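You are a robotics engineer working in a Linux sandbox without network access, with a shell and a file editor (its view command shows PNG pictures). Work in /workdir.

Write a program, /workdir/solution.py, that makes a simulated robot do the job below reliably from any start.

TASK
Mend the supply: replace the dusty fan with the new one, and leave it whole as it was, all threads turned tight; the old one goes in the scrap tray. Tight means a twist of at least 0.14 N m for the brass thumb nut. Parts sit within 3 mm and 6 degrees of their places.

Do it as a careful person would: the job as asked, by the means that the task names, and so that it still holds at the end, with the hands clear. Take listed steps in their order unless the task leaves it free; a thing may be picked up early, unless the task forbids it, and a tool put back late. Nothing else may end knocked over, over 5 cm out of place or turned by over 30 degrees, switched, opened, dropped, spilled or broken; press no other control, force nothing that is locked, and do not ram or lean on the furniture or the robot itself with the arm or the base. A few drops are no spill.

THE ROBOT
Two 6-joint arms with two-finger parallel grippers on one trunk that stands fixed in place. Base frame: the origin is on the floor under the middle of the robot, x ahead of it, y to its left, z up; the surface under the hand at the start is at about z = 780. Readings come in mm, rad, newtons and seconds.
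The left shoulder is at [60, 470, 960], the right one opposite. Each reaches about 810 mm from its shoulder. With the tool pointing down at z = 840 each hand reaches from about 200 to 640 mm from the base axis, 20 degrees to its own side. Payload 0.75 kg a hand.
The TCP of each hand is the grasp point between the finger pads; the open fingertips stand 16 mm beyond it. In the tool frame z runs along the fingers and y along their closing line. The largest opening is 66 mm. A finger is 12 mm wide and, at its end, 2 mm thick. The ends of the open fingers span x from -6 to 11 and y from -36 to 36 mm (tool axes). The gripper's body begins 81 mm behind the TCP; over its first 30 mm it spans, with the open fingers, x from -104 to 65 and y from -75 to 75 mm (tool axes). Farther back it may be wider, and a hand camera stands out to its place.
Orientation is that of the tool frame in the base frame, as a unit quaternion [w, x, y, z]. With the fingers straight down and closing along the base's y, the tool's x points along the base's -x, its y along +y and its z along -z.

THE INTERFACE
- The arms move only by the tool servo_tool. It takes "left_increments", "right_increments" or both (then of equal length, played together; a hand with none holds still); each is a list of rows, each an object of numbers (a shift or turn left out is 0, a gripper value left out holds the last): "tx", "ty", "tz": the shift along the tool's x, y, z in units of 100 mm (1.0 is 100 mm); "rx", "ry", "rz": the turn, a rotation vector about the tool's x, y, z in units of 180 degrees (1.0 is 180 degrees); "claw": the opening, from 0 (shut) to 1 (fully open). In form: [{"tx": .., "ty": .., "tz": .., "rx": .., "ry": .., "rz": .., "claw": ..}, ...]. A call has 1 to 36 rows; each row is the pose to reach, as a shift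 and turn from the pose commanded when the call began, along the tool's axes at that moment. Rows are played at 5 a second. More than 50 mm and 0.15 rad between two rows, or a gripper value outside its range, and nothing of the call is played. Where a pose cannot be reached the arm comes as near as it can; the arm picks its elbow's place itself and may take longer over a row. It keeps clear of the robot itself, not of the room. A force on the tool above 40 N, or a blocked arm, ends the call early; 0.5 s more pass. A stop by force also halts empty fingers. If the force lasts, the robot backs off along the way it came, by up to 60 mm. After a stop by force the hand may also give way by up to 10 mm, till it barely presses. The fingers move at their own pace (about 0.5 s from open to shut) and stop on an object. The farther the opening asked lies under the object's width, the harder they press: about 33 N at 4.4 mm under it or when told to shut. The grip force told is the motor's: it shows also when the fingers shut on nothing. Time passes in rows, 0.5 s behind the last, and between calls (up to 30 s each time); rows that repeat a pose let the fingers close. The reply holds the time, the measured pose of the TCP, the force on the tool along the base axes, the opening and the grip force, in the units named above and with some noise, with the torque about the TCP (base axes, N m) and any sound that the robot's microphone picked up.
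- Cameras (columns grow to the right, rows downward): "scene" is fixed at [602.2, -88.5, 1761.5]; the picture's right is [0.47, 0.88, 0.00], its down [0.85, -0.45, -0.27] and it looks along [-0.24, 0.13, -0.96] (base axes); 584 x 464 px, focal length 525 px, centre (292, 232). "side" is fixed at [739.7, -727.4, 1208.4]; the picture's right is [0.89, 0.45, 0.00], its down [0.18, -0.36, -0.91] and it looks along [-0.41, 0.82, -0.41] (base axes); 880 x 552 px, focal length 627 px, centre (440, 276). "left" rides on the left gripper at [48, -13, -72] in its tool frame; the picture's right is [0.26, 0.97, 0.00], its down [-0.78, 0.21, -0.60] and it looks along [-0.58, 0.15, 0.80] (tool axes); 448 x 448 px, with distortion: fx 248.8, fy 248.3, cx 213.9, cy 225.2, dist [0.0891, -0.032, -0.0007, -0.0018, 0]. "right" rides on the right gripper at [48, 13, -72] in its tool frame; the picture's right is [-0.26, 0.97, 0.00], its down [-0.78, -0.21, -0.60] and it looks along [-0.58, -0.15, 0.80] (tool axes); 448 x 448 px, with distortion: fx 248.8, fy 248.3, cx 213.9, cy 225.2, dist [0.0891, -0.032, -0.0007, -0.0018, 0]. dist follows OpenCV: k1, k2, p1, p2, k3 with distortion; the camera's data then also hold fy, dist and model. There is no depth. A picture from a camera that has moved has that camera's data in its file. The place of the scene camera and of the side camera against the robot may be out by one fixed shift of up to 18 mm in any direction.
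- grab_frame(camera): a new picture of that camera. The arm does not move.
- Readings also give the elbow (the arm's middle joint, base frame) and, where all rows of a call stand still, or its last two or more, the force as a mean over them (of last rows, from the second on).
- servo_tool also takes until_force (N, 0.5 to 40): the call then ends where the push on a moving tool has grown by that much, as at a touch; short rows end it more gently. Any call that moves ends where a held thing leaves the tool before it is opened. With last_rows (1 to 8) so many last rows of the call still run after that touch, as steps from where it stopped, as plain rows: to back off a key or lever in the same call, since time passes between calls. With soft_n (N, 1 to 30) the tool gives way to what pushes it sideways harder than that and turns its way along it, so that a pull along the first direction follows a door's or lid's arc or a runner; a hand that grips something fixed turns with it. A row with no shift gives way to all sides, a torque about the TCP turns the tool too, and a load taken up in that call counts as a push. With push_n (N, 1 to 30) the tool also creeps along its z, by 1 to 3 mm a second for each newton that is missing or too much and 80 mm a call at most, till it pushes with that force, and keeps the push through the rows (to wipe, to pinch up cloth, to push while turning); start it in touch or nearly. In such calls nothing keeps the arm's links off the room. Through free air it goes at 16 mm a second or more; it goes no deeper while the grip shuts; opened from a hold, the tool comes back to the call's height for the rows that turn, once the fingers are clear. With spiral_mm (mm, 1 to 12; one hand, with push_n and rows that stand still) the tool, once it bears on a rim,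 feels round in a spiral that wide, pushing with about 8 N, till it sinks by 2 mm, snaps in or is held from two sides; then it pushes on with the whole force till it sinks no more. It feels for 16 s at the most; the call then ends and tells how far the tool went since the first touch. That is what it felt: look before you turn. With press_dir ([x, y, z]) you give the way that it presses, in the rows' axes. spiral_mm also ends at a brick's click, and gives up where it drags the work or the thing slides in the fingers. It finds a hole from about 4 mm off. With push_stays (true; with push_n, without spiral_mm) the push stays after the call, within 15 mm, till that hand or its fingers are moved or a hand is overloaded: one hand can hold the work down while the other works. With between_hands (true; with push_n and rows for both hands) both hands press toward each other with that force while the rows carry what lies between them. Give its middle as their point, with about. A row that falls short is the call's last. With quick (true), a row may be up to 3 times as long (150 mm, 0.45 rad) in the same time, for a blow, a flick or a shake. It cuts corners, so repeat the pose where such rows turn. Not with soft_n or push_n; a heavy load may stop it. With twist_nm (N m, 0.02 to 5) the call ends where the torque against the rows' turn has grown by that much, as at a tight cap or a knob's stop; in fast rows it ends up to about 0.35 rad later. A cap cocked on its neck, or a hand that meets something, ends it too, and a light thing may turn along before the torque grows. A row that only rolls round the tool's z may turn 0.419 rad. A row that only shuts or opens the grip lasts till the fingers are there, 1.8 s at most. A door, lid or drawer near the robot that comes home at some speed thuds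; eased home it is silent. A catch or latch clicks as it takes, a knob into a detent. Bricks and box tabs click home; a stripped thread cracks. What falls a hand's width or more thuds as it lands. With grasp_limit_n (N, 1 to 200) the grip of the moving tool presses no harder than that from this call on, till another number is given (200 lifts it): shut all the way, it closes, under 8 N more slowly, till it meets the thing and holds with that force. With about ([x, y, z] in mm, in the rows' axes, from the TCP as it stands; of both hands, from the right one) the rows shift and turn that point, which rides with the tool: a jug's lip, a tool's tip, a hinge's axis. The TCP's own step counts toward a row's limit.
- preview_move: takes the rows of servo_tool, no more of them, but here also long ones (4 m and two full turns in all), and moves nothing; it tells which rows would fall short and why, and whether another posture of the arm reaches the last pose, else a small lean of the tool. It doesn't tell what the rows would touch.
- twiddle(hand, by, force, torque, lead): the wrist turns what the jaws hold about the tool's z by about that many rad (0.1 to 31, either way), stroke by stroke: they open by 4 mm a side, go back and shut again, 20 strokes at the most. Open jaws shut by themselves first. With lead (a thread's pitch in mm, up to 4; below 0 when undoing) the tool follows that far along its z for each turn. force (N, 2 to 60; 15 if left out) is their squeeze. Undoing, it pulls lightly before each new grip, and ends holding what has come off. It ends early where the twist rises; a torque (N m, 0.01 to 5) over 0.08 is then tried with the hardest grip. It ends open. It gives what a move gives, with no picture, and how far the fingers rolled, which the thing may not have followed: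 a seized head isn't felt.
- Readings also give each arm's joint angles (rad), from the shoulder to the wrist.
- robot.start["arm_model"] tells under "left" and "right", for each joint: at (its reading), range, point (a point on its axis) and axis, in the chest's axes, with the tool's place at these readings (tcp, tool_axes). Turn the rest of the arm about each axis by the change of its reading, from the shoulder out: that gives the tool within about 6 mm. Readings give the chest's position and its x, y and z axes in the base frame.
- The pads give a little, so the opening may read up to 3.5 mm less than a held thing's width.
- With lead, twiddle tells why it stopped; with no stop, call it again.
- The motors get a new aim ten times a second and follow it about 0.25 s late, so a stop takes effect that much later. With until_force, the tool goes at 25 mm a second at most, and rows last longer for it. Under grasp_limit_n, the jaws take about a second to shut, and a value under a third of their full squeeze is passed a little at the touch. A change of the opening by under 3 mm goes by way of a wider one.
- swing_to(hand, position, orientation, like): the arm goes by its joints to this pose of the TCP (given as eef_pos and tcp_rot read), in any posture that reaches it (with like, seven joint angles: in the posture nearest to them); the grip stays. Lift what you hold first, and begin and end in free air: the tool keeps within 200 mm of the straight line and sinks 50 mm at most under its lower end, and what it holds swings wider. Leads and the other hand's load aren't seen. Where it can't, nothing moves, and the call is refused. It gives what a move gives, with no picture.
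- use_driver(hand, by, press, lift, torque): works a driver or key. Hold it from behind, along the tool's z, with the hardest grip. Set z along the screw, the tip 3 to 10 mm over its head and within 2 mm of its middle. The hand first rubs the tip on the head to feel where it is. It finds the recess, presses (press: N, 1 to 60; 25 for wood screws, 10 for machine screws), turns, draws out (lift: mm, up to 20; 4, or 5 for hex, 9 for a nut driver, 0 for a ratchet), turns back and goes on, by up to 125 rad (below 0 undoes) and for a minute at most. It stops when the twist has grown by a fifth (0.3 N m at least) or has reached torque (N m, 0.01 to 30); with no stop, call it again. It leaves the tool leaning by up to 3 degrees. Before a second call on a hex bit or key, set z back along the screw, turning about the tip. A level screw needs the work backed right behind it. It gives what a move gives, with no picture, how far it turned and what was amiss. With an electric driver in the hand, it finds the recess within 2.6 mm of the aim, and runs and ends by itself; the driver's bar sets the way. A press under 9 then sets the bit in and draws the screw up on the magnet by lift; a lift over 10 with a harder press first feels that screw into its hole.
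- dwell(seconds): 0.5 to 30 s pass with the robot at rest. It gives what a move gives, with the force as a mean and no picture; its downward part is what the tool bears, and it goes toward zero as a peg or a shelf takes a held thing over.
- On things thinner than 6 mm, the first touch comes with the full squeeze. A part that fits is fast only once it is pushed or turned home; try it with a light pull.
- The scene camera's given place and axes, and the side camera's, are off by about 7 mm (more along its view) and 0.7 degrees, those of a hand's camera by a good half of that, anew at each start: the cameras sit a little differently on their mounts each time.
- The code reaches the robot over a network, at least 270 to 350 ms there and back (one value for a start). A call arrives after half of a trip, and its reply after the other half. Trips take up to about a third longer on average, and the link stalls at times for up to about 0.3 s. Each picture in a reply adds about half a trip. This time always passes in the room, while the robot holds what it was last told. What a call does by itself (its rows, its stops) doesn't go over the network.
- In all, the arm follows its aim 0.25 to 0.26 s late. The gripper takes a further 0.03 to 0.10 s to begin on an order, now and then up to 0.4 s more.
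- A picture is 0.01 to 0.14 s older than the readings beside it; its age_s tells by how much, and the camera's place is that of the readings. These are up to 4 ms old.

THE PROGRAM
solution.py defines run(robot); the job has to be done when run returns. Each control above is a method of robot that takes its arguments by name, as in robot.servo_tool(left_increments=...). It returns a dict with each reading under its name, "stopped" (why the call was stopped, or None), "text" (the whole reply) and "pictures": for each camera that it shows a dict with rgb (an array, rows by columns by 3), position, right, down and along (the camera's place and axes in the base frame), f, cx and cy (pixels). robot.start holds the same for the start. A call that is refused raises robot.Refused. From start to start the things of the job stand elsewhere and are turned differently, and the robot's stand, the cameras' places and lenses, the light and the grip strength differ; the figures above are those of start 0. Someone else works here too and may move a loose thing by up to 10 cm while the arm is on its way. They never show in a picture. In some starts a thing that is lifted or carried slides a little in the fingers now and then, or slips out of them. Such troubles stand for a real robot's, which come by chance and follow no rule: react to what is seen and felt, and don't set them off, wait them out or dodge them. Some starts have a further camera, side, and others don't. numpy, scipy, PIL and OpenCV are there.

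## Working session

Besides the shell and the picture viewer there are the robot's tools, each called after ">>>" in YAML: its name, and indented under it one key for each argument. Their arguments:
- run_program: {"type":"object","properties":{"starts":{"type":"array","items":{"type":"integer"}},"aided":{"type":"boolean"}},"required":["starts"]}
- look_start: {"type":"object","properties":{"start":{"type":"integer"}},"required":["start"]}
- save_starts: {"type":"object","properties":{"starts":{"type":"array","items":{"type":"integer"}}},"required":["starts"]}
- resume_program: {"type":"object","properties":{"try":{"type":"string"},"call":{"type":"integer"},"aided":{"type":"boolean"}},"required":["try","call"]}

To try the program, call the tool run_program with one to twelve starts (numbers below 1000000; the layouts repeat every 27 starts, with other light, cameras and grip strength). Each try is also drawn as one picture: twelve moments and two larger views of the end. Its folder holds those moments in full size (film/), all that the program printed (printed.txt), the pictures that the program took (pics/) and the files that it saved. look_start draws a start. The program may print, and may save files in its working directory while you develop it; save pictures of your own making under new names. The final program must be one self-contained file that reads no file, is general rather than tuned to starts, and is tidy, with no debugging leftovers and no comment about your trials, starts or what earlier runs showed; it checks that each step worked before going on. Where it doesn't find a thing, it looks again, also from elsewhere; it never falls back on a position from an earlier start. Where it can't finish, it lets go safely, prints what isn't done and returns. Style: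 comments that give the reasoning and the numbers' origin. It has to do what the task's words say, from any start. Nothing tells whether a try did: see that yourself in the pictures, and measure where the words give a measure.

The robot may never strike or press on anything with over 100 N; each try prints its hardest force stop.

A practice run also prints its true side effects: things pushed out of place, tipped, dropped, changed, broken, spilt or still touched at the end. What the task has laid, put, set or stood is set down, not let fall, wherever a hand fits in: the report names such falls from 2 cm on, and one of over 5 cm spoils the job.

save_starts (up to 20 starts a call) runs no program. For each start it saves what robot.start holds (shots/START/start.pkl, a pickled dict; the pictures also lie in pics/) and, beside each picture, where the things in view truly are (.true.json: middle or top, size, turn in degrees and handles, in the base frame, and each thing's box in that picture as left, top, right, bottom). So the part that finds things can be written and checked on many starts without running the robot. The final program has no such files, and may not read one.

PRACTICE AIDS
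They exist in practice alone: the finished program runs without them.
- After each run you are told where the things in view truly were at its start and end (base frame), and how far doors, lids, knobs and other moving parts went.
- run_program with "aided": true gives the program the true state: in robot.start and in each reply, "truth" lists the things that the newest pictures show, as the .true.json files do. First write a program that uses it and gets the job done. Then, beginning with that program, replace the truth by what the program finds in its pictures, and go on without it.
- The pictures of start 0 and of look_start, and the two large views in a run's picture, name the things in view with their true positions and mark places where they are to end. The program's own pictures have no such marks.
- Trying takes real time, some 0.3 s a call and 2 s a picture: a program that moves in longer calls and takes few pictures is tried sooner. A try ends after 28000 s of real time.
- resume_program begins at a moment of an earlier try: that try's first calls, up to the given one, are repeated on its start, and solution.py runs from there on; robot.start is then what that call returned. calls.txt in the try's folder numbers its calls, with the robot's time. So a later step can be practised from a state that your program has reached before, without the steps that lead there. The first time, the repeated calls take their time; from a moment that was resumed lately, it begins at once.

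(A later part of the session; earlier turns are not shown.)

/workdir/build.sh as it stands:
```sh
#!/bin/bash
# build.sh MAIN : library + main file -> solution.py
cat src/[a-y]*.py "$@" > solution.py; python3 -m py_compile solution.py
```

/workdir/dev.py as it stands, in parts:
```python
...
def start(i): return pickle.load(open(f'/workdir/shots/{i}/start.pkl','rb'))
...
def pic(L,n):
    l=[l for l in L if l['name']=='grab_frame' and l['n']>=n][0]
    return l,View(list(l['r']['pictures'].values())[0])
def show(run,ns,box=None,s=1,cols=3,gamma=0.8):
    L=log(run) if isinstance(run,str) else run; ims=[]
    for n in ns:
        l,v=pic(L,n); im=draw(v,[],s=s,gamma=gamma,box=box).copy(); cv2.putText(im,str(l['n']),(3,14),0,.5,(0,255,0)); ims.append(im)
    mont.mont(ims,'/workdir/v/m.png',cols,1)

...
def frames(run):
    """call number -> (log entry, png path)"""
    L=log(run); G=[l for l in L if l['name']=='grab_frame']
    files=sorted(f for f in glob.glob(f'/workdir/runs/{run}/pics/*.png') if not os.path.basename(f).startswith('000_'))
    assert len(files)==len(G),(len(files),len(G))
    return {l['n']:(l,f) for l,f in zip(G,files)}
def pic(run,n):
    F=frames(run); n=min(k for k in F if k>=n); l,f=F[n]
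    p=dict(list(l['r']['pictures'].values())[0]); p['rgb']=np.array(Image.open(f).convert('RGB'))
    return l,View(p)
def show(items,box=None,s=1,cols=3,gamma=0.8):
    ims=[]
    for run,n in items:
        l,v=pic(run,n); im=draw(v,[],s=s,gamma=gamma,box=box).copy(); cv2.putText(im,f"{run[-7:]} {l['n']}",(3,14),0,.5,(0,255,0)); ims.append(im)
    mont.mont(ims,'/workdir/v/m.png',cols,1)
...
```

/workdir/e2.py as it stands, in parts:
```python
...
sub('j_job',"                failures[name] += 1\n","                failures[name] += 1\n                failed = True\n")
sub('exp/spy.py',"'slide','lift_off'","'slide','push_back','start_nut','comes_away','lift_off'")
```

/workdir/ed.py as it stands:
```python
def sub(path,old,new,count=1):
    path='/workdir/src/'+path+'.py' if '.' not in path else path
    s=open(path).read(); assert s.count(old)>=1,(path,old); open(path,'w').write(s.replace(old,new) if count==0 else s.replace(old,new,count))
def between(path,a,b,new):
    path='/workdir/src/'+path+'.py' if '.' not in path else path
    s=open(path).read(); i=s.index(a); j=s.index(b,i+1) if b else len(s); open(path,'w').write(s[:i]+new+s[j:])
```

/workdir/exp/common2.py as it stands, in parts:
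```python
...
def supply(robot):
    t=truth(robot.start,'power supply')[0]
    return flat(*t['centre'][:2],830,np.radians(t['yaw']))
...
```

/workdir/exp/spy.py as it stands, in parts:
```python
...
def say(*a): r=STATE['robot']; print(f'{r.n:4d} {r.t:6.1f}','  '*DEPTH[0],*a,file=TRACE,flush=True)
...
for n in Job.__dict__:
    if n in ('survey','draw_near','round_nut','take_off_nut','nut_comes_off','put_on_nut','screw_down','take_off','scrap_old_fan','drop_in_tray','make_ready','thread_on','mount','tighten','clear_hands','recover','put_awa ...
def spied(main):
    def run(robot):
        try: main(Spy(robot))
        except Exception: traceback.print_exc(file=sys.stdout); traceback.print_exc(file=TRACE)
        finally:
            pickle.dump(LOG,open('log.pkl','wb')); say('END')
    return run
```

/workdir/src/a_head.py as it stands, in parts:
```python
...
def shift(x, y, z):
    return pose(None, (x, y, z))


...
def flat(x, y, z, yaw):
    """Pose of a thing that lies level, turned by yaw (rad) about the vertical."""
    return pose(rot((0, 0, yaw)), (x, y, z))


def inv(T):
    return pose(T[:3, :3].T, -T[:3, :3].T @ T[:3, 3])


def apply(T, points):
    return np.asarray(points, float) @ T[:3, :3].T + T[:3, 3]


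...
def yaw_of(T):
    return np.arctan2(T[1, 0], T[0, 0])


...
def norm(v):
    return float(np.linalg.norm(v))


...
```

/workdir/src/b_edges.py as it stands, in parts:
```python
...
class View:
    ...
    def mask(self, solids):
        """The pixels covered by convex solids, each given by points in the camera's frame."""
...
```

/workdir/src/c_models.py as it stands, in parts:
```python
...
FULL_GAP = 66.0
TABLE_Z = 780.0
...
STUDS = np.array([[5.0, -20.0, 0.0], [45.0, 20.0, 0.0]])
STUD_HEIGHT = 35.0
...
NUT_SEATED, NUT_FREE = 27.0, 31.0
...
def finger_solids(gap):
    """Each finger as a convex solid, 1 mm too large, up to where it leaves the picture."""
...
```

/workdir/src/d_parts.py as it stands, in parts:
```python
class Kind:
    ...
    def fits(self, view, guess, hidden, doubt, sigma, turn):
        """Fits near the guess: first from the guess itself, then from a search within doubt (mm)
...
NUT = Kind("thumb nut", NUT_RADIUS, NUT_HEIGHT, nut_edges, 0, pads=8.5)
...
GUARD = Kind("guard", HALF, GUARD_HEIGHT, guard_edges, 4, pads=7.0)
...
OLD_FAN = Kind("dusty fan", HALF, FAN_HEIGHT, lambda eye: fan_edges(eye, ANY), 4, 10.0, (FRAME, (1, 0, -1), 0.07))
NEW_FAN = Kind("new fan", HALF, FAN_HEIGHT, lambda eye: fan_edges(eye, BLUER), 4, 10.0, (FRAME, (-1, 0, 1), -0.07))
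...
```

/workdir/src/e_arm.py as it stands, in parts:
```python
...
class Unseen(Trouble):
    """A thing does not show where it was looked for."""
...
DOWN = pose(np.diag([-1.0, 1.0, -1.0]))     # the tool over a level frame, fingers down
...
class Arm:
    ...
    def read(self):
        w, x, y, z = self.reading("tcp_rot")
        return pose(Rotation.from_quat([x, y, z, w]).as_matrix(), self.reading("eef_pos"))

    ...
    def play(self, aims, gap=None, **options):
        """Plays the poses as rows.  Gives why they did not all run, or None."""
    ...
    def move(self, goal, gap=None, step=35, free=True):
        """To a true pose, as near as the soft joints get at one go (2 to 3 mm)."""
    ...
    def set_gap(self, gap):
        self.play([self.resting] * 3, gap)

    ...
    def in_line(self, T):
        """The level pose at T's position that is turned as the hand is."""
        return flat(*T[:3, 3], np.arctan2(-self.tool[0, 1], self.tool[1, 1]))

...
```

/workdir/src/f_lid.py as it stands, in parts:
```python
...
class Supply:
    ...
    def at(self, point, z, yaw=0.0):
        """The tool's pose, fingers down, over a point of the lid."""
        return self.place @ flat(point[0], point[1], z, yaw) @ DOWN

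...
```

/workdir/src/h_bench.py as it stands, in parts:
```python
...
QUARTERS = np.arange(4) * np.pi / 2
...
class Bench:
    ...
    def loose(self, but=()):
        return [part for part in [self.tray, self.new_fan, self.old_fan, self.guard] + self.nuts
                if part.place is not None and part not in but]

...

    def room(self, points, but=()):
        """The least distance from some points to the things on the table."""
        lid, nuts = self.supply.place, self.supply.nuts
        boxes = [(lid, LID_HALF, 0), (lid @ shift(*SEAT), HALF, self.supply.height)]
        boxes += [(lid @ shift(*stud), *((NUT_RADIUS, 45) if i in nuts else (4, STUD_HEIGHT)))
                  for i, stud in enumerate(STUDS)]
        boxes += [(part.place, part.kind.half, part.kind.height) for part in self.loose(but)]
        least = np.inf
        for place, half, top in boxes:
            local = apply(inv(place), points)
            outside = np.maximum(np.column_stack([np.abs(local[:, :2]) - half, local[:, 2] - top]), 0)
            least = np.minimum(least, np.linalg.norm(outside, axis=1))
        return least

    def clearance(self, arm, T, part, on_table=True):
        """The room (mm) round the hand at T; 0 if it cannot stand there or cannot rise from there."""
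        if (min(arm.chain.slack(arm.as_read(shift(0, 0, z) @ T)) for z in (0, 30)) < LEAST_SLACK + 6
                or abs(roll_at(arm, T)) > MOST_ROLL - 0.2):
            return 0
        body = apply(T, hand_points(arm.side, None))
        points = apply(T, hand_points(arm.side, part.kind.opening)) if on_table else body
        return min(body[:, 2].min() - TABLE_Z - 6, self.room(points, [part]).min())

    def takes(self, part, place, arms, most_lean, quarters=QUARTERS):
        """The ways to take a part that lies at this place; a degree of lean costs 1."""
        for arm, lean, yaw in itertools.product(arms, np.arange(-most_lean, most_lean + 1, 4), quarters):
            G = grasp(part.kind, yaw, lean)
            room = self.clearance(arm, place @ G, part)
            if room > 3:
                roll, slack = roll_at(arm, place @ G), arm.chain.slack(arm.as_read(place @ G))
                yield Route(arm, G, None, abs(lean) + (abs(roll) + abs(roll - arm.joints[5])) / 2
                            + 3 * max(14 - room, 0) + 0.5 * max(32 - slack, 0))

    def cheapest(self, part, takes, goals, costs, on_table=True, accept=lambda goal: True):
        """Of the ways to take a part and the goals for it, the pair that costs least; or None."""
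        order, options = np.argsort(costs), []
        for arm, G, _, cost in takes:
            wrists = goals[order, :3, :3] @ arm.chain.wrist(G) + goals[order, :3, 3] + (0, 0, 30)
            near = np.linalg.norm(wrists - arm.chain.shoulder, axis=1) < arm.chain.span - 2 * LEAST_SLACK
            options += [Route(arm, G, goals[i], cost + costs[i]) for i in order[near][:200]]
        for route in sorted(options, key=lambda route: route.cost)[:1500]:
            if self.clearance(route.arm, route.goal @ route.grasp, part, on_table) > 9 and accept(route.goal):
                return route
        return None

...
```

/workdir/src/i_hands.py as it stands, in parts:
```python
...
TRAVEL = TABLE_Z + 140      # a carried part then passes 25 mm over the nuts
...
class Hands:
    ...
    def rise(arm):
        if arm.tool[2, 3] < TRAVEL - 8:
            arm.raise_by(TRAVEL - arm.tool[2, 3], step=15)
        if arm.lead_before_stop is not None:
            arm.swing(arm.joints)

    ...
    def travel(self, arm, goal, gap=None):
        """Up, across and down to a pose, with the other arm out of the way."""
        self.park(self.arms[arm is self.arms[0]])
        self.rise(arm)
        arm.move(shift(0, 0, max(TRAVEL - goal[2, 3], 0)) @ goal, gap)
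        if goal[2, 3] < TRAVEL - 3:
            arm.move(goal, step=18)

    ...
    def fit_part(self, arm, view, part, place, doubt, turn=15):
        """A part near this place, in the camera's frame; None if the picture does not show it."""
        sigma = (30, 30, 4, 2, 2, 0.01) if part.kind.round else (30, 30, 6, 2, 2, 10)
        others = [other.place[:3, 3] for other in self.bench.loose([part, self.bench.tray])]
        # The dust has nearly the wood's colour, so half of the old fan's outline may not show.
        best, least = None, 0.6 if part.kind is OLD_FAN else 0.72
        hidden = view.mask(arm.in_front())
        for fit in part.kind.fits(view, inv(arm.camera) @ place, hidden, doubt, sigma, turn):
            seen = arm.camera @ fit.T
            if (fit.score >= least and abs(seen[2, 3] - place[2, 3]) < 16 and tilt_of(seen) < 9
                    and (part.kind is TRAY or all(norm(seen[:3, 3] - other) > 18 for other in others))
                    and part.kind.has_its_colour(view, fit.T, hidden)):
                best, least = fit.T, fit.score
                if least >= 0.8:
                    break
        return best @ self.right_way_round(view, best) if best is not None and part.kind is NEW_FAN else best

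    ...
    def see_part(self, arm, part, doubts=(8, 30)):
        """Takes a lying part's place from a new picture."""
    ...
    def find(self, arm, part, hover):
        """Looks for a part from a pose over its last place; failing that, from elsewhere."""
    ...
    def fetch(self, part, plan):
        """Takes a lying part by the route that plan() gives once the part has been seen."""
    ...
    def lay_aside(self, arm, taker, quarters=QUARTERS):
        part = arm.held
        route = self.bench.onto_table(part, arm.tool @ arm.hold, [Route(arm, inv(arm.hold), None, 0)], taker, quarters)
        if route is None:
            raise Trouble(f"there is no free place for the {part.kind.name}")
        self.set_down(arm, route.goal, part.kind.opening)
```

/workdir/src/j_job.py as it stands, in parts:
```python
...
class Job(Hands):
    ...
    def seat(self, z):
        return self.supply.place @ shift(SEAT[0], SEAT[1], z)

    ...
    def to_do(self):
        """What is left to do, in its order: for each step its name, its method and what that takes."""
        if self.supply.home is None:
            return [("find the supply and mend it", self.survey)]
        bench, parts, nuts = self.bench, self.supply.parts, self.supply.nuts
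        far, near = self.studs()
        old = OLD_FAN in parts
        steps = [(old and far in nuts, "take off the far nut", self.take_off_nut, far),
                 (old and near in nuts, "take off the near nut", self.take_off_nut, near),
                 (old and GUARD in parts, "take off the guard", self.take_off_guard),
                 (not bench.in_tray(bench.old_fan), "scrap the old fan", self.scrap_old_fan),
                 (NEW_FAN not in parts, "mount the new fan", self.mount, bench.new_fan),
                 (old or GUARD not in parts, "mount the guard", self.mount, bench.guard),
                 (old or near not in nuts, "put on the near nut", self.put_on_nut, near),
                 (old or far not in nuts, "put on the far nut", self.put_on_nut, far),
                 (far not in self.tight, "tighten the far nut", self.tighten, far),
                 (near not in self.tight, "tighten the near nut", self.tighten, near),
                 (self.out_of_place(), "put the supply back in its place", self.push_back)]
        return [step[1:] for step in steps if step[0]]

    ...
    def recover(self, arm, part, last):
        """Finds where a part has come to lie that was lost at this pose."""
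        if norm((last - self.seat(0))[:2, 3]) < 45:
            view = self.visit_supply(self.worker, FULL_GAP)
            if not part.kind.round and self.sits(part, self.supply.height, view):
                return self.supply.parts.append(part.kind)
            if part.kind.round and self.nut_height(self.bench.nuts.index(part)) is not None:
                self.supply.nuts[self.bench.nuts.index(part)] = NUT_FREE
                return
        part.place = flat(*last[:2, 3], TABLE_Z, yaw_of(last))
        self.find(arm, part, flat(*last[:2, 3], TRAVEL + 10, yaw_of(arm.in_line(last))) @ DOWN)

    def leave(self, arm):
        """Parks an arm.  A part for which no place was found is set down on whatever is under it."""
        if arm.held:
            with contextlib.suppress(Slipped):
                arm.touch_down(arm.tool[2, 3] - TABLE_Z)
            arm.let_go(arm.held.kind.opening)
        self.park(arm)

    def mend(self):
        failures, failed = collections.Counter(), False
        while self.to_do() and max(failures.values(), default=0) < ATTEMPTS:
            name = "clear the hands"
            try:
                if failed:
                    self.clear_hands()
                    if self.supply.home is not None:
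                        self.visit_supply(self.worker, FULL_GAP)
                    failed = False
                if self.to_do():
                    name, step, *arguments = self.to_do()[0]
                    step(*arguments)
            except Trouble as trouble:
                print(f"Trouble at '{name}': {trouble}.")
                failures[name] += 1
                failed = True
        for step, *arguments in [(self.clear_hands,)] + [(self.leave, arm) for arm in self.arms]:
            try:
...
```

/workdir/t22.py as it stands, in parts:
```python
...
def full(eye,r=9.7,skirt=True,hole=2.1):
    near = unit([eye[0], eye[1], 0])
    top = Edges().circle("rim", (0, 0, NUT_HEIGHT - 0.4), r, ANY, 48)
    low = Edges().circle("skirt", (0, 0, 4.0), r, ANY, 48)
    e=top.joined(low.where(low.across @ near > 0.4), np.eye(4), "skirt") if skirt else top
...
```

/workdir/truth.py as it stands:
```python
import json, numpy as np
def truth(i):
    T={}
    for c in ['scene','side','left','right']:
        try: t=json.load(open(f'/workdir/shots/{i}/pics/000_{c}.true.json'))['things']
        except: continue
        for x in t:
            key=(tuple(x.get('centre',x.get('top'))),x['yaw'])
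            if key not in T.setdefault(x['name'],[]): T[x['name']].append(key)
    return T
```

```bash
cd /workdir && cat > t80.py <<'E'
from dev import *
import sys
items=[]
for d in sorted(glob.glob('runs/021_start*')):
    run=d.split('/')[-1]
    for n,(l,f) in frames(run).items():
        for k in l.get('fits',[]):
            if k['kind']=='fallen' and 'nut' in k['truth']['name'] and k['truth']['centre'][2]>800:
                l,v=pic(run,n); hidden=v.mask([apply(k['mount'],s) for s in finger_solids(k['gap'])])
                Tt=k['T']@shift(0,0,-7); rng=np.random.default_rng(n)
                guess=Tt@shift(*rng.uniform(-22,22,2),0)
                F=list(NUT.fits(v,guess,hidden,45,(30,30,4,2,2,0.01),15))
                print(run,n,k['truth']['tilt'],round(k['truth']['centre'][2]),[(round(f.score,2),(inv(Tt)@f.T)[:3,3].round().astype(int).tolist()) for f in sorted(F,key=lambda f:-f.score)[:3]])
                items.append((run,n))
show(items[::4],s=1,cols=4)
E
python3 t80.py
```

```text
021_start12 159 0 837 [(np.float64(0.94), [4, 2, -1]), (np.float64(0.93), [3, 2, 0]), (np.float64(0.9), [4, 2, -3])]
021_start12 162 0 837 [(np.float64(0.89), [2, 4, -5]), (np.float64(0.88), [2, 4, -3]), (np.float64(0.87), [2, 3, -2])]
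021_start12 165 0 837 [(np.float64(0.82), [-2, 0, -11]), (np.float64(0.76), [0, 1, -6]), (np.float64(0.76), [0, 1, -7])]
021_start12 168 0 837 [(np.float64(0.88), [3, 1, -2]), (np.float64(0.85), [3, 1, 0]), (np.float64(0.64), [-12, -64, 4])]
021_start13 51 0 864 [(np.float64(0.94), [17, -44, -3]), (np.float64(0.93), [17, -43, -2]), (np.float64(0.79), [4, -7, -8])]
021_start13 54 0 864 [(np.float64(1.0), [1, -6, 0]), (np.float64(1.0), [1, -6, 1]), (np.float64(0.95), [16, -43, 1])]
021_start13 57 0 864 [(np.float64(0.96), [-3, -6, -10]), (np.float64(0.88), [16, -43, 2]), (np.float64(0.87), [-3, -6, -9])]
021_start13 60 0 864 [(np.float64(0.95), [16, -43, 1]), (np.float64(0.94), [16, -44, -1]), (np.float64(0.9), [16, -42, 2])]
021_start17 51 0 864 [(np.float64(0.95), [-15, -43, -1]), (np.float64(0.95), [-15, -43, 0]), (np.float64(0.87), [1, 6, -7])]
021_start17 54 0 864 [(np.float64(0.98), [-4, 4, -9]), (np.float64(0.94), [-3, 4, -7]), (np.float64(0.92), [-16, -43, -3])]
021_start17 57 0 864 [(np.float64(0.98), [-1, 1, -4]), (np.float64(0.95), [-15, -44, -1]), (np.float64(0.95), [-15, -45, -3])]
021_start17 60 0 864 [(np.float64(0.95), [0, 3, 1]), (np.float64(0.93), [-14, -43, 1]), (np.float64(0.89), [-14, -43, -1])]
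021_start2 74 0 864 [(np.float64(0.87), [-14, 34, -1]), (np.float64(0.85), [-14, 34, -2]), (np.float64(0.81), [1, 2, -7])]
021_start2 77 0 864 [(np.float64(0.88), [-15, 36, -4]), (np.float64(0.87), [-14, 35, -3]), (np.float64(0.84), [-3, 3, -6])]
021_start2 80 0 864 [(np.float64(0.84), [-6, -1, -10]), (np.float64(0.77), [-5, -1, -8]), (np.float64(0.76), [-5, -1, -8])]
021_start2 83 0 864 [(np.float64(0.83), [-2, 0, -2]), (np.float64(0.82), [-2, 1, 1]), (np.float64(0.76), [-1, -2, -6])]
021_start20 53 180 864 [(np.float64(0.87), [4, -1, -6]), (np.float64(0.83), [2, -2, -3]), (np.float64(0.83), [4, -1, -9])]
021_start20 56 180 864 [(np.float64(1.0), [28, -31, 0]), (np.float64(0.99), [27, -31, 1]), (np.float64(0.98), [27, -31, 2])]
021_start20 59 180 864 [(np.float64(0.95), [-1, -3, -13]), (np.float64(0.84), [-1, -3, -11]), (np.float64(0.8), [27, -30, 1])]
021_start20 62 180 864 [(np.float64(0.93), [27, -32, -1]), (np.float64(0.92), [27, -31, 1]), (np.float64(0.9), [2, -3, -6])]
021_start21 54 0 868 [(np.float64(0.84), [3, 3, -1]), (np.float64(0.83), [3, 2, 3]), (np.float64(0.82), [3, 2, 1])]
021_start21 57 0 868 [(np.float64(0.92), [1, 2, -4]), (np.float64(0.92), [2, 2, -2]), (np.float64(0.83), [0, 2, -7])]
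021_start21 60 0 868 [(np.float64(0.87), [2, 2, 1]), (np.float64(0.81), [3, -1, -6]), (np.float64(0.81), [3, 0, -3])]
021_start21 63 0 868 [(np.float64(0.98), [3, 2, 0]), (np.float64(0.96), [3, 2, -1]), (np.float64(0.96), [3, 2, 1])]
021_start24 59 0 864 [(np.float64(0.98), [23, -29, -3]), (np.float64(0.93), [22, -29, -1]), (np.float64(0.89), [22, -30, 1])]
021_start24 62 0 864 [(np.float64(0.95), [21, -31, -1]), (np.float64(0.95), [22, -30, 0]), (np.float64(0.6), [-5, 5, -5])]
021_start24 65 0 864 [(np.float64(0.95), [23, -32, -1]), (np.float64(0.93), [23, -31, 0]), (np.float64(0.89), [23, -31, 2])]
021_start24 68 0 864 [(np.float64(0.92), [0, 5, -3]), (np.float64(0.91), [24, -30, -2]), (np.float64(0.9), [0, 5, -2])]
021_start41 132 180 864 [(np.float64(1.0), [5, -2, -7]), (np.float64(0.99), [5, -2, -8]), (np.float64(0.94), [4, -2, -5])]
021_start41 135 180 864 [(np.float64(0.58), [3, -4, 2]), (np.float64(0.58), [3, -4, 2]), (np.float64(0.58), [2, -3, 1])]
021_start41 138 180 864 [(np.float64(0.98), [-2, -6, -11]), (np.float64(0.93), [-1, -5, -9]), (np.float64(0.85), [-1, -5, -7])]
021_start41 141 180 864 [(np.float64(0.98), [4, -7, -9]), (np.float64(0.87), [3, -6, -7]), (np.float64(0.75), [3, -6, -5])]
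021_start6 95 0 837 [(np.float64(0.92), [4, 4, 0]), (np.float64(0.9), [3, 4, 2]), (np.float64(0.77), [5, 5, -3])]
021_start6 98 0 837 [(np.float64(0.78), [4, 3, 3]), (np.float64(0.77), [3, 4, 1]), (np.float64(0.71), [3, -28, -1])]
021_start6 101 0 837 [(np.float64(0.91), [-1, 3, -12]), (np.float64(0.82), [2, 4, -4]), (np.float64(0.77), [0, 3, -9])]
021_start6 104 0 837 [(np.float64(0.98), [3, 3, -4]), (np.float64(0.96), [3, 3, -3]), (np.float64(0.93), [3, 4, -1])]
021_start9 62 180 864 [(np.float64(0.98), [4, 0, -11]), (np.float64(0.89), [3, -1, -9]), (np.float64(0.87), [-10, 17, 3])]
021_start9 65 180 864 [(np.float64(0.88), [-3, 0, -10]), (np.float64(0.85), [-2, 0, -8]), (np.float64(0.84), [-11, 19, -2])]
021_start9 68 180 864 [(np.float64(0.94), [-11, 17, -4]), (np.float64(0.94), [-11, 17, -2]), (np.float64(0.87), [-4, -7, -13])]
021_start9 71 180 864 [(np.float64(0.94), [-10, 18, 3]), (np.float64(0.93), [-10, 17, 1]), (np.float64(0.85), [2, -6, -9])]
```

```bash
cd /workdir && python3 - <<'E'
from ed import *
sub('h_bench','''    def room(self, points, but=()):
        """The least distance from some points to the things on the table."""''','''    def room(self, points, but, floor=TABLE_Z):
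        """The least distance from some points to the things that rise above a floor."""''')
sub('h_bench','''        least = np.inf
        for place, half, top in boxes:
            local = apply(inv(place), points)
            outside = np.maximum(np.column_stack([np.abs(local[:, :2]) - half, local[:, 2] - top]), 0)
            least = np.minimum(least, np.linalg.norm(outside, axis=1))
        return least
''','''        least = np.full(len(points), np.inf)
        for place, half, top in boxes:
            if place[2, 3] + top > floor + 1:
                local = apply(inv(place), points)
                outside = np.maximum(np.column_stack([np.abs(local[:, :2]) - half, local[:, 2] - top]), 0)
                least = np.minimum(least, np.linalg.norm(outside, axis=1))
        return least
''')
sub('h_bench','''    def clearance(self, arm, T, part, on_table=True):
        """The room (mm) round the hand at T; 0 if it cannot stand there or cannot rise from there."""
''','''    def clearance(self, arm, part, place, G, on_table=True):
        """The room (mm) round a hand that has a part at this place by the grasp G; 0 if it cannot
        stand there or cannot rise from there."""
        T = place @ G
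''')
sub('h_bench','self.room(points, [part]).min())','self.room(points, [part], place[2, 3]).min())')
sub('h_bench','self.clearance(arm, place @ G, part)','self.clearance(arm, part, place, G)')
sub('h_bench','self.clearance(route.arm, route.goal @ route.grasp, part, on_table)','self.clearance(route.arm, part, route.goal, route.grasp, on_table)')
sub('i_hands','''self.bench.loose([part, self.bench.tray])]
''','''self.bench.loose([part, self.bench.tray])]
        if part in self.bench.nuts:
            others += [self.supply.at(STUDS[stud], NUT_SEATED)[:3, 3] for stud in self.supply.nuts]
''')
sub('j_job','''        steps = [(old and far in nuts,''','''        steps = [(part.place[2, 3] > TABLE_Z + 20, f"pick up the fallen {part.kind.name}", self.pick_up, part)
                 for part in bench.loose()]
        steps += [(old and far in nuts,''')
between('j_job','''        self.find(arm, part, flat(*last[:2, 3], TRAVEL + 10''','''    def leave(''','''        try:
            self.find(arm, part, flat(*last[:2, 3], TRAVEL + 10, yaw_of(arm.in_line(last))) @ DOWN)
        except Unseen:
            self.find_on_supply(part)

    def find_on_supply(self, part):
        """Looks from four sides for a part that rests on the topmost one, on the studs or on the lid."""
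        arm, last = self.worker, part.place
        perches = self.seat(self.supply.height), self.seat(STUD_HEIGHT), self.supply.place @ shift(-25, 0, 0)
        for yaw in QUARTERS:
            self.travel(arm, self.supply.at((12, 0), 110, yaw), FULL_GAP)
            for perch in perches:
                part.place = perch
                with contextlib.suppress(Unseen):
                    return self.see_part(arm, part, (65,))
        part.place = last
        raise Unseen(part.kind.name)

    def pick_up(self, part):
        """Takes a fallen part off the supply and lays it on the table."""
        turns = np.radians(np.arange(0, 360, 30 if part.kind.round else 90))

        def plan():
            takes = self.bench.takes(part, part.place, [self.worker], 8, turns)
            return min(takes, key=lambda route: route.cost, default=None)
        self.lay_aside(self.fetch(part, plan).arm, self.worker)

''')
s=open('src/j_job.py').read()
i=s.index('        steps += [(old and far'); j=s.index('        return [step[1:]')
blk=s[i:j].split('\n'); blk=[blk[0]]+[' '+l if l else l for l in blk[1:]]
open('src/j_job.py','w').write(s[:i]+'\n'.join(blk)+s[j:])
sub('exp/spy.py',"'recover',","'recover','find_on_supply','pick_up',")
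E
cat > exp/e14.py <<'E'
def main(robot):
    j=Job(robot); seed=int(abs(robot.start['left_eef_pos'][0])*1000+abs(robot.start['left_eef_pos'][1])*10+robot.start['pictures']['scene']['rgb'][::9,::9].sum()); rng=np.random.default_rng(seed)
    plan={'which':list(rng.choice(['nut1','nut2','nut1','nut2','guard','old'],1))+list(rng.choice(['new','guard2','nut3','nut4'],1))}
    say('PLAN',plan); count=collections.Counter()
    def slip(arm):
        part=arm.held; j.rise(arm) if rng.random()<.6 else None
        b=rng.uniform(0,6.3); far=rng.choice([5,10,15,25])
        arm.move(shift(far*np.cos(b),far*np.sin(b),3)@arm.tool); A=arm.resting
        arm.held=None; arm.play([A]*3,part.kind.opening); robot.dwell(seconds=2); arm.held=part
        T=robot.grab_frame(camera=arm.side)['truth']+robot.grab_frame(camera='scene')['truth']
        say('DROP',part.kind.name,far,sorted({(tuple(apply(inv(j.supply.place),t['centre']).round().tolist()),t.get('tilt')) for t in T if part.kind.name in t['name'] and 'centre' in t}))
        arm.set_gap(0)
    def tag(part,going):
        k={NUT:'nut',GUARD:'guard',OLD_FAN:'old',NEW_FAN:'new'}[part.kind]
        if k=='nut': return 'nut%d'%((3+len(j.supply.nuts)) if going else (2-len(j.supply.nuts)))
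        return k+'2' if k=='guard' and going else k
    def due(part,going):
        t=tag(part,going)
        if t in plan['which']: plan['which'].remove(t); return True
    comes=j.nut_comes_off
    def nut_comes_off(stud):
        out=comes(stud)
        if out and due(j.worker.held,False): slip(j.worker)
        return out
    j.nut_comes_off=nut_comes_off
    take=j.take_off
    def take_off(part):
        take(part)
        if due(part,False): slip(j.worker)
    j.take_off=take_off
    thread=j.thread_on
    def thread_on(point,place):
        if due(j.worker.held,True): slip(j.worker)
        thread(point,place)
    j.thread_on=thread_on
    j.mend()
run=spied(main)
E
./build.sh exp/spy.py exp/e14.py && ./lint.sh
```

```text
undefined attrs {'sum'}
undefined names {'collections', 'trouble', 'cv2', 'traceback', 'contextlib', 'refusal', 'Rotation', 'np', 'sys', 'itertools', 'pickle'}
unused {'__getattr__'}
```

>>> run_program:
  starts: [116,117,118,119,120,121,122,123,124,125,126,127]
  aided: true

```text
start 116: the program ran to its end; ended at 1441 s after 732 calls; force stops 0; side effects: none; picture: runs/022_start116/film.png
truly, at the start (base frame, mm): power supply middle [476.0, -70.0, 822.0], turned -112.0 degrees; new fan middle [541.0, 159.0, 790.0], turned -41.0 degrees; fan guard middle [467.0, -93.0, 853.0], turned -112.0 degrees; brass thumb nut middle [456.0, -67.0, 864.0], turned -112.0 degrees; brass thumb nut middle [478.0, -119.0, 864.0], turned -112.0 degrees; dusty fan middle [467.0, -93.0, 840.0], turned -112.0 degrees; scrap top [504.0, -255.0, 784.0], turned -73.0 degrees; scrap tray middle [504.0, -255.0, 794.0], turned -73.0 degrees
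truly, at the end (base frame, mm): power supply middle [476.0, -71.0, 822.0], turned -112.0 degrees; new fan middle [467.0, -94.0, 840.0], turned -112.0 degrees; fan guard middle [468.0, -95.0, 853.0], turned -112.0 degrees; brass thumb nut middle [461.0, -94.0, 867.0], turned -170.0 degrees; brass thumb nut middle [478.0, -121.0, 864.0], turned 46.0 degrees; dusty fan middle [502.0, -255.0, 794.0], turned -162.0 degrees; scrap top [504.0, -255.0, 784.0], turned -73.0 degrees; scrap tray middle [504.0, -255.0, 794.0], turned -73.0 degrees
Trouble at 'take off the far nut': the thumb nut slipped out of the right hand.
Trouble at 'put on the far nut': the thumb nut slipped out of the right hand.
Trouble at 'clear the hands': the thumb nut is not to be seen.
Trouble at 'put on the far nut': the thumb nut is not to be seen.
Trouble at 'put on the far nut': the thumb nut is not to be seen.
Trouble at 'put on the far nut': the thumb nut is not to be seen.
Trouble at 'put on the far nut': the thumb nut is not to be seen.
Trouble at 'put on the far nut': the thumb nut is not to be seen.
Trouble at 'put on the far nut': the thumb nut is not to be seen.
Not done: put on the far nut, tighten the far nut, tighten the near nut.

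start 117: the program ran to its end; ended at 1242 s after 646 calls; force stops 0; side effects: none; picture: runs/022_start117/film.png
truly, at the start (base frame, mm): power supply middle [422.0, 132.0, 822.0], turned -102.0 degrees; new fan middle [536.0, -27.0, 790.0], turned -114.0 degrees; fan guard middle [416.0, 107.0, 853.0], turned -102.0 degrees; brass thumb nut middle [401.0, 131.0, 864.0], turned -102.0 degrees; brass thumb nut middle [432.0, 83.0, 864.0], turned -102.0 degrees; dusty fan middle [416.0, 107.0, 840.0], turned -102.0 degrees; scrap top [405.0, -165.0, 784.0], turned -57.0 degrees; scrap tray middle [405.0, -165.0, 794.0], turned -57.0 degrees
truly, at the end (base frame, mm): power supply middle [416.0, 131.0, 822.0], turned -107.0 degrees; new fan middle [409.0, 107.0, 840.0], turned -107.0 degrees; fan guard middle [409.0, 107.0, 853.0], turned -107.0 degrees; brass thumb nut middle [395.0, 132.0, 864.0], turned -19.0 degrees; brass thumb nut middle [422.0, 82.0, 864.0], turned -78.0 degrees; dusty fan middle [404.0, -166.0, 794.0], turned 123.0 degrees; scrap top [405.0, -165.0, 784.0], turned -57.0 degrees; scrap tray middle [405.0, -165.0, 794.0], turned -57.0 degrees
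truly, parts that move: test key slides from 0 (shut) to 2 (open) mm: -0 at the start, -0 to -0 on the way, -0 at the end; node 4 power button slides from 0 (shut) to 1 (open) mm: -0 at the start, -0 to -0 on the way, -0 at the end
Trouble at 'scrap the old fan': the dusty fan slipped out of the left hand.
Trouble at 'put on the near nut': the thumb nut slipped out of the left hand.
The supply is mended.

start 118: the program ran to its end; ended at 521 s after 266 calls; force stops 0; side effects: ps old was dropped, not set down; picture: runs/022_start118/film.png
truly, at the start (base frame, mm): power supply middle [349.0, -3.0, 822.0], turned -119.0 degrees; new fan middle [474.0, 136.0, 790.0], turned -46.0 degrees; fan guard middle [337.0, -25.0, 853.0], turned -119.0 degrees; brass thumb nut middle [329.0, 2.0, 864.0], turned -119.0 degrees; brass thumb nut middle [345.0, -52.0, 864.0], turned -119.0 degrees; dusty fan middle [337.0, -25.0, 840.0], turned -119.0 degrees; scrap top [375.0, -220.0, 784.0], turned -96.0 degrees; scrap tray middle [375.0, -220.0, 794.0], turned -96.0 degrees
truly, at the end (base frame, mm): power supply middle [343.0, -8.0, 822.0], turned -114.0 degrees; new fan middle [474.0, 136.0, 790.0], turned -46.0 degrees; fan guard middle [534.0, -288.0, 783.0], turned -115.0 degrees; brass thumb nut middle [495.0, -130.0, 787.0], turned 3.0 degrees; brass thumb nut middle [546.0, -210.0, 787.0], turned -86.0 degrees; dusty fan middle [439.0, -87.0, 790.0], turned -144.0 degrees; scrap top [375.0, -220.0, 784.0], turned -96.0 degrees; scrap tray middle [375.0, -220.0, 794.0], turned -96.0 degrees
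truly, parts that move: test key slides from 0 (shut) to 2 (open) mm: -0 at the start, -0 to -0 on the way, -0 at the end
Trouble at 'scrap the old fan': the dusty fan slipped out of the right hand.
Trouble at 'scrap the old fan': the dusty fan is not to be seen.
Trouble at 'scrap the old fan': the dusty fan is not to be seen.
Trouble at 'scrap the old fan': the dusty fan is not to be seen.
Trouble at 'scrap the old fan': the dusty fan is not to be seen.
Trouble at 'scrap the old fan': the dusty fan is not to be seen.
Trouble at 'scrap the old fan': the dusty fan is not to be seen.
Not done: scrap the old fan, mount the new fan, mount the guard, put on the near nut, put on the far nut, tighten the far nut, tighten the near nut.

start 119: the program ran to its end; ended at 1136 s after 569 calls; force stops 0; side effects: none; picture: runs/022_start119/film.png
truly, at the start (base frame, mm): power supply middle [396.0, -65.0, 822.0], turned -63.0 degrees; new fan middle [527.0, 63.0, 790.0], turned 103.0 degrees; fan guard middle [408.0, -87.0, 853.0], turned -63.0 degrees; brass thumb nut middle [381.0, -78.0, 864.0], turned -63.0 degrees; brass thumb nut middle [434.0, -96.0, 864.0], turned -63.0 degrees; dusty fan middle [408.0, -87.0, 840.0], turned -63.0 degrees; scrap top [376.0, -247.0, 784.0], turned -89.0 degrees; scrap tray middle [376.0, -247.0, 794.0], turned -89.0 degrees
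truly, at the end (base frame, mm): power supply middle [394.0, -68.0, 822.0], turned -63.0 degrees; new fan middle [405.0, -91.0, 840.0], turned -63.0 degrees; fan guard middle [405.0, -91.0, 853.0], turned -64.0 degrees; brass thumb nut middle [379.0, -81.0, 864.0], turned 146.0 degrees; brass thumb nut middle [433.0, -99.0, 864.0], turned 60.0 degrees; dusty fan middle [373.0, -248.0, 794.0], turned 92.0 degrees; scrap top [376.0, -247.0, 784.0], turned -89.0 degrees; scrap tray middle [376.0, -247.0, 794.0], turned -89.0 degrees; black charger middle [440.0, 815.0, 794.0], turned -75.0 degrees
truly, parts that move: test key slides from 0 (shut) to 2 (open) mm: -0 at the start, -0 to -0 on the way, -0 at the end
Trouble at 'take off the guard': the guard slipped out of the right hand.
Trouble at 'mount the new fan': the new fan slipped out of the right hand.
The supply is mended.

start 120: the program ran to its end; ended at 1210 s after 657 calls; force stops 0; side effects: none; picture: runs/022_start120/film.png
truly, at the start (base frame, mm): power supply middle [437.0, 83.0, 822.0], turned -133.0 degrees; new fan middle [353.0, -91.0, 790.0], turned -50.0 degrees; fan guard middle [420.0, 65.0, 853.0], turned -133.0 degrees; brass thumb nut middle [419.0, 93.0, 864.0], turned -133.0 degrees; brass thumb nut middle [422.0, 36.0, 864.0], turned -133.0 degrees; dusty fan middle [420.0, 65.0, 840.0], turned -133.0 degrees; scrap top [425.0, -257.0, 784.0], turned -65.0 degrees; scrap tray middle [425.0, -257.0, 794.0], turned -65.0 degrees
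truly, at the end (base frame, mm): power supply middle [429.0, 83.0, 822.0], turned -137.0 degrees; new fan middle [411.0, 66.0, 840.0], turned -137.0 degrees; fan guard middle [410.0, 66.0, 853.0], turned -137.0 degrees; brass thumb nut middle [412.0, 95.0, 864.0], turned -159.0 degrees; brass thumb nut middle [410.0, 38.0, 864.0], turned -18.0 degrees; dusty fan middle [423.0, -258.0, 794.0], turned 115.0 degrees; scrap top [425.0, -257.0, 784.0], turned -65.0 degrees; scrap tray middle [425.0, -257.0, 794.0], turned -65.0 degrees
truly, parts that move: test key slides from 0 (shut) to 2 (open) mm: -0 at the start, -0 to -0 on the way, -0 at the end
Trouble at 'scrap the old fan': the dusty fan slipped out of the left hand.
Trouble at 'mount the new fan': the new fan is not to be seen.
Trouble at 'put on the near nut': the thumb nut slipped out of the left hand.
The supply is mended.

start 121: the program ran to its end; ended at 668 s after 310 calls; force stops 0; side effects: none; picture: runs/022_start121/film.png
truly, at the start (base frame, mm): power supply middle [329.0, -46.0, 822.0], turned -119.0 degrees; new fan middle [520.0, 168.0, 790.0], turned -30.0 degrees; fan guard middle [317.0, -68.0, 853.0], turned -119.0 degrees; brass thumb nut middle [309.0, -41.0, 864.0], turned -119.0 degrees; brass thumb nut middle [324.0, -95.0, 864.0], turned -119.0 degrees; dusty fan middle [317.0, -68.0, 840.0], turned -119.0 degrees; scrap top [516.0, -75.0, 784.0], turned -48.0 degrees; scrap tray middle [516.0, -75.0, 794.0], turned -48.0 degrees
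truly, at the end (base frame, mm): power supply middle [328.0, -46.0, 822.0], turned -119.0 degrees; new fan middle [520.0, 168.0, 790.0], turned -30.0 degrees; fan guard middle [316.0, -68.0, 853.0], turned -119.0 degrees; brass thumb nut middle [323.0, -12.0, 837.0], turned -6.0 degrees; brass thumb nut middle [324.0, -95.0, 864.0], turned -119.0 degrees; dusty fan middle [316.0, -68.0, 840.0], turned -119.0 degrees; scrap top [516.0, -75.0, 784.0], turned -48.0 degrees
Trouble at 'take off the far nut': the thumb nut slipped out of the right hand.
Trouble at 'pick up the fallen thumb nut': the thumb nut is not to be seen.
Trouble at 'pick up the fallen thumb nut': the thumb nut is not to be seen.
Trouble at 'pick up the fallen thumb nut': the thumb nut is not to be seen.
Trouble at 'pick up the fallen thumb nut': the thumb nut is not to be seen.
Trouble at 'pick up the fallen thumb nut': the thumb nut is not to be seen.
Trouble at 'pick up the fallen thumb nut': the thumb nut is not to be seen.
Trouble at 'pick up the fallen thumb nut': the thumb nut is not to be seen.
Not done: pick up the fallen thumb nut, take off the near nut, take off the guard, scrap the old fan, mount the new fan, mount the guard, put on the near nut, put on the far nut, tighten the far nut, tighten the near nut.

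start 122: the program ran to its end; ended at 1447 s after 644 calls; force stops 0; side effects: none; picture: runs/022_start122/film.png
truly, at the start (base frame, mm): power supply middle [421.0, -10.0, 822.0], turned -66.0 degrees; new fan middle [440.0, 197.0, 790.0], turned 109.0 degrees; fan guard middle [431.0, -33.0, 853.0], turned -66.0 degrees; brass thumb nut middle [405.0, -23.0, 864.0], turned -66.0 degrees; brass thumb nut middle [458.0, -43.0, 864.0], turned -66.0 degrees; dusty fan middle [431.0, -33.0, 840.0], turned -66.0 degrees; scrap top [390.0, -239.0, 784.0], turned -127.0 degrees; scrap tray middle [390.0, -239.0, 794.0], turned -127.0 degrees
truly, at the end (base frame, mm): power supply middle [409.0, -27.0, 822.0], turned -67.0 degrees; new fan middle [440.0, 197.0, 790.0], turned 109.0 degrees; fan guard middle [518.0, -159.0, 783.0], turned -66.0 degrees; brass thumb nut middle [297.0, -130.0, 787.0], turned 10.0 degrees; brass thumb nut middle [530.0, -154.0, 797.0], turned 62.0 degrees; dusty fan middle [389.0, -241.0, 794.0], turned 53.0 degrees; scrap top [390.0, -239.0, 784.0], turned -127.0 degrees; scrap tray middle [390.0, -239.0, 794.0], turned -127.0 degrees
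truly, parts that move: test key slides from 0 (shut) to 2 (open) mm: -0 at the start, -0 to -0 on the way, -0 at the end; node 4 power button slides from 0 (shut) to 1 (open) mm: -0 at the start, -0 to -0 on the way, -0 at the end
Trouble at 'take off the far nut': the thumb nut slipped out of the right hand.
Trouble at 'mount the new fan': the new fan is not to be seen.
Trouble at 'mount the new fan': the new fan is not to be seen.
Trouble at 'mount the new fan': the new fan is not to be seen.
Trouble at 'mount the new fan': the new fan is not to be seen.
Trouble at 'mount the new fan': the new fan is not to be seen.
Trouble at 'mount the new fan': the new fan is not to be seen.
Trouble at 'mount the new fan': the new fan is not to be seen.
Not done: mount the new fan, mount the guard, put on the near nut, put on the far nut, tighten the far nut, tighten the near nut.

start 123: the program ran to its end; ended at 543 s after 261 calls; force stops 0; side effects: none; picture: runs/022_start123/film.png
truly, at the start (base frame, mm): power supply middle [382.0, -55.0, 822.0], turned -14.0 degrees; new fan middle [327.0, 103.0, 790.0], turned 166.0 degrees; fan guard middle [406.0, -61.0, 853.0], turned -14.0 degrees; brass thumb nut middle [382.0, -76.0, 864.0], turned -14.0 degrees; brass thumb nut middle [431.0, -46.0, 864.0], turned -14.0 degrees; dusty fan middle [406.0, -61.0, 840.0], turned -14.0 degrees; scrap top [355.0, -258.0, 784.0], turned -105.0 degrees; scrap tray middle [355.0, -258.0, 794.0], turned -105.0 degrees
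truly, at the end (base frame, mm): power supply middle [383.0, -62.0, 822.0], turned -19.0 degrees; new fan middle [327.0, 103.0, 790.0], turned 166.0 degrees; fan guard middle [396.0, -46.0, 853.0], turned -18.0 degrees; brass thumb nut middle [526.0, -233.0, 787.0], turned 7.0 degrees; brass thumb nut middle [505.0, -155.0, 787.0], turned 103.0 degrees; dusty fan middle [407.0, -70.0, 840.0], turned -19.0 degrees; scrap top [355.0, -258.0, 784.0], turned -105.0 degrees; scrap tray middle [355.0, -258.0, 794.0], turned -105.0 degrees; black charger middle [440.0, 815.0, 794.0], turned -75.0 degrees
Trouble at 'take off the guard': the guard slipped out of the right hand.
Trouble at 'pick up the fallen guard': no hand can get at the guard.
Trouble at 'pick up the fallen guard': no hand can get at the guard.
Trouble at 'pick up the fallen guard': no hand can get at the guard.
Trouble at 'pick up the fallen guard': no hand can get at the guard.
Trouble at 'pick up the fallen guard': no hand can get at the guard.
Trouble at 'pick up the fallen guard': no hand can get at the guard.
Trouble at 'pick up the fallen guard': no hand can get at the guard.
Not done: pick up the fallen guard, scrap the old fan, mount the new fan, mount the guard, put on the near nut, put on the far nut, tighten the far nut, tighten the near nut.

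start 124: the program ran to its end; ended at 1168 s after 633 calls; force stops 0; side effects: none; picture: runs/022_start124/film.png
truly, at the start (base frame, mm): power supply middle [441.0, 69.0, 822.0], turned -171.0 degrees; new fan middle [557.0, -38.0, 790.0], turned -12.0 degrees; fan guard middle [416.0, 64.0, 853.0], turned -171.0 degrees; brass thumb nut middle [432.0, 87.0, 864.0], turned -171.0 degrees; brass thumb nut middle [400.0, 41.0, 864.0], turned -171.0 degrees; dusty fan middle [416.0, 64.0, 840.0], turned -171.0 degrees; scrap top [494.0, -187.0, 784.0], turned 34.0 degrees; scrap tray middle [494.0, -187.0, 794.0], turned 34.0 degrees
truly, at the end (base frame, mm): power supply middle [436.0, 71.0, 822.0], turned -173.0 degrees; new fan middle [410.0, 68.0, 840.0], turned -173.0 degrees; fan guard middle [411.0, 68.0, 853.0], turned -173.0 degrees; brass thumb nut middle [428.0, 90.0, 864.0], turned -170.0 degrees; brass thumb nut middle [393.0, 45.0, 864.0], turned -126.0 degrees; dusty fan middle [493.0, -188.0, 794.0], turned 123.0 degrees; scrap top [494.0, -187.0, 784.0], turned 34.0 degrees; scrap tray middle [494.0, -187.0, 794.0], turned 34.0 degrees
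truly, parts that move: node 4 power button slides from 0 (shut) to 1 (open) mm: -0 at the start, -0 to -0 on the way, -0 at the end
Trouble at 'take off the guard': the guard slipped out of the left hand.
Trouble at 'put on the near nut': the thumb nut slipped out of the left hand.
The supply is mended.

start 125: the program ran to its end; ended at 466 s after 230 calls; force stops 0; side effects: none; picture: runs/022_start125/film.png
truly, at the start (base frame, mm): power supply middle [498.0, -120.0, 822.0], turned -137.0 degrees; new fan middle [498.0, 56.0, 790.0], turned -30.0 degrees; fan guard middle [479.0, -137.0, 853.0], turned -137.0 degrees; brass thumb nut middle [480.0, -109.0, 864.0], turned -137.0 degrees; brass thumb nut middle [479.0, -166.0, 864.0], turned -137.0 degrees; dusty fan middle [479.0, -137.0, 840.0], turned -137.0 degrees; scrap top [429.0, -316.0, 784.0], turned -95.0 degrees; scrap tray middle [429.0, -316.0, 794.0], turned -95.0 degrees
truly, at the end (base frame, mm): power supply middle [497.0, -121.0, 822.0], turned -136.0 degrees; new fan middle [498.0, 56.0, 790.0], turned -30.0 degrees; fan guard middle [465.0, -137.0, 853.0], turned -139.0 degrees; brass thumb nut middle [349.0, -170.0, 787.0], turned -54.0 degrees; brass thumb nut middle [556.0, -228.0, 787.0], turned -22.0 degrees; dusty fan middle [478.0, -139.0, 840.0], turned -136.0 degrees; scrap top [429.0, -316.0, 784.0], turned -95.0 degrees; scrap tray middle [429.0, -316.0, 794.0], turned -95.0 degrees
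truly, parts that move: test key slides from 0 (shut) to 2 (open) mm: -0 at the start, -0 to -0 on the way, -0 at the end
Trouble at 'take off the guard': the guard slipped out of the right hand.
Trouble at 'pick up the fallen guard': no hand can get at the guard.
Trouble at 'pick up the fallen guard': no hand can get at the guard.
Trouble at 'pick up the fallen guard': no hand can get at the guard.
Trouble at 'pick up the fallen guard': no hand can get at the guard.
Trouble at 'pick up the fallen guard': no hand can get at the guard.
Trouble at 'pick up the fallen guard': no hand can get at the guard.
Trouble at 'pick up the fallen guard': no hand can get at the guard.
Not done: pick up the fallen guard, scrap the old fan, mount the new fan, mount the guard, put on the near nut, put on the far nut, tighten the far nut, tighten the near nut.

start 126: the program ran to its end; ended at 516 s after 270 calls; force stops 0; side effects: none; picture: runs/022_start126/film.png
truly, at the start (base frame, mm): power supply middle [377.0, -158.0, 822.0], turned -21.0 degrees; new fan middle [516.0, -30.0, 790.0], turned -113.0 degrees; fan guard middle [401.0, -167.0, 853.0], turned -21.0 degrees; brass thumb nut middle [375.0, -178.0, 864.0], turned -21.0 degrees; brass thumb nut middle [427.0, -156.0, 864.0], turned -21.0 degrees; dusty fan middle [401.0, -167.0, 840.0], turned -21.0 degrees; scrap top [393.0, -346.0, 784.0], turned -61.0 degrees; scrap tray middle [393.0, -346.0, 794.0], turned -61.0 degrees
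truly, at the end (base frame, mm): power supply middle [378.0, -159.0, 822.0], turned -23.0 degrees; new fan middle [517.0, -27.0, 790.0], turned -116.0 degrees; fan guard middle [401.0, -169.0, 853.0], turned -23.0 degrees; brass thumb nut middle [375.0, -180.0, 864.0], turned -23.0 degrees; brass thumb nut middle [496.0, -59.0, 790.0], turned 66.0 degrees; dusty fan middle [401.0, -169.0, 840.0], turned -23.0 degrees; scrap top [393.0, -346.0, 784.0], turned -61.0 degrees; scrap tray middle [393.0, -346.0, 794.0], turned -61.0 degrees
truly, parts that move: test key slides from 0 (shut) to 2 (open) mm: -0 at the start, -0 to -0 on the way, -0 at the end
Trouble at 'take off the far nut': the thumb nut slipped out of the right hand.
Trouble at 'pick up the fallen thumb nut': the thumb nut is not to be seen.
Trouble at 'pick up the fallen thumb nut': no hand can get at the thumb nut.
Trouble at 'pick up the fallen thumb nut': no hand can get at the thumb nut.
Trouble at 'pick up the fallen thumb nut': no hand can get at the thumb nut.
Trouble at 'pick up the fallen thumb nut': no hand can get at the thumb nut.
Trouble at 'pick up the fallen thumb nut': no hand can get at the thumb nut.
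Trouble at 'pick up the fallen thumb nut': no hand can get at the thumb nut.
Not done: pick up the fallen thumb nut, take off the near nut, take off the guard, scrap the old fan, mount the new fan, mount the guard, put on the near nut, put on the far nut, tighten the far nut, tighten the near nut.

start 127: the program ran to its end; ended at 1215 s after 662 calls; force stops 0; side effects: none; picture: runs/022_start127/film.png
truly, at the start (base frame, mm): power supply middle [440.0, -107.0, 822.0], turned -56.0 degrees; new fan middle [477.0, 167.0, 790.0], turned -139.0 degrees; fan guard middle [454.0, -128.0, 853.0], turned -56.0 degrees; brass thumb nut middle [426.0, -122.0, 864.0], turned -56.0 degrees; brass thumb nut middle [481.0, -133.0, 864.0], turned -56.0 degrees; dusty fan middle [454.0, -128.0, 840.0], turned -56.0 degrees; scrap top [646.0, -79.0, 784.0], turned 49.0 degrees
truly, at the end (base frame, mm): power supply middle [439.0, -108.0, 822.0], turned -57.0 degrees; new fan middle [453.0, -129.0, 840.0], turned -58.0 degrees; fan guard middle [453.0, -128.0, 853.0], turned -57.0 degrees; brass thumb nut middle [394.0, -143.0, 790.0], turned 130.0 degrees; brass thumb nut middle [525.0, -218.0, 787.0], turned 20.0 degrees; dusty fan middle [638.0, -84.0, 794.0], turned -41.0 degrees; scrap top [646.0, -79.0, 784.0], turned 49.0 degrees
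truly, parts that move: test key slides from 0 (shut) to 2 (open) mm: -0 at the start, -0 to -0 on the way, -0 at the end
Trouble at 'take off the far nut': the thumb nut slipped out of the right hand.
Trouble at 'mount the new fan': the new fan is not to be seen.
Trouble at 'put on the near nut': the thumb nut slipped out of the right hand.
Trouble at 'put on the near nut': the thumb nut is not to be seen.
Trouble at 'put on the near nut': the thumb nut is not to be seen.
Trouble at 'put on the near nut': the thumb nut is not to be seen.
Trouble at 'put on the near nut': the thumb nut is not to be seen.
Trouble at 'put on the near nut': the thumb nut is not to be seen.
Trouble at 'put on the near nut': the thumb nut is not to be seen.
Not done: put on the near nut, put on the far nut, tighten the far nut, tighten the near nut.
```

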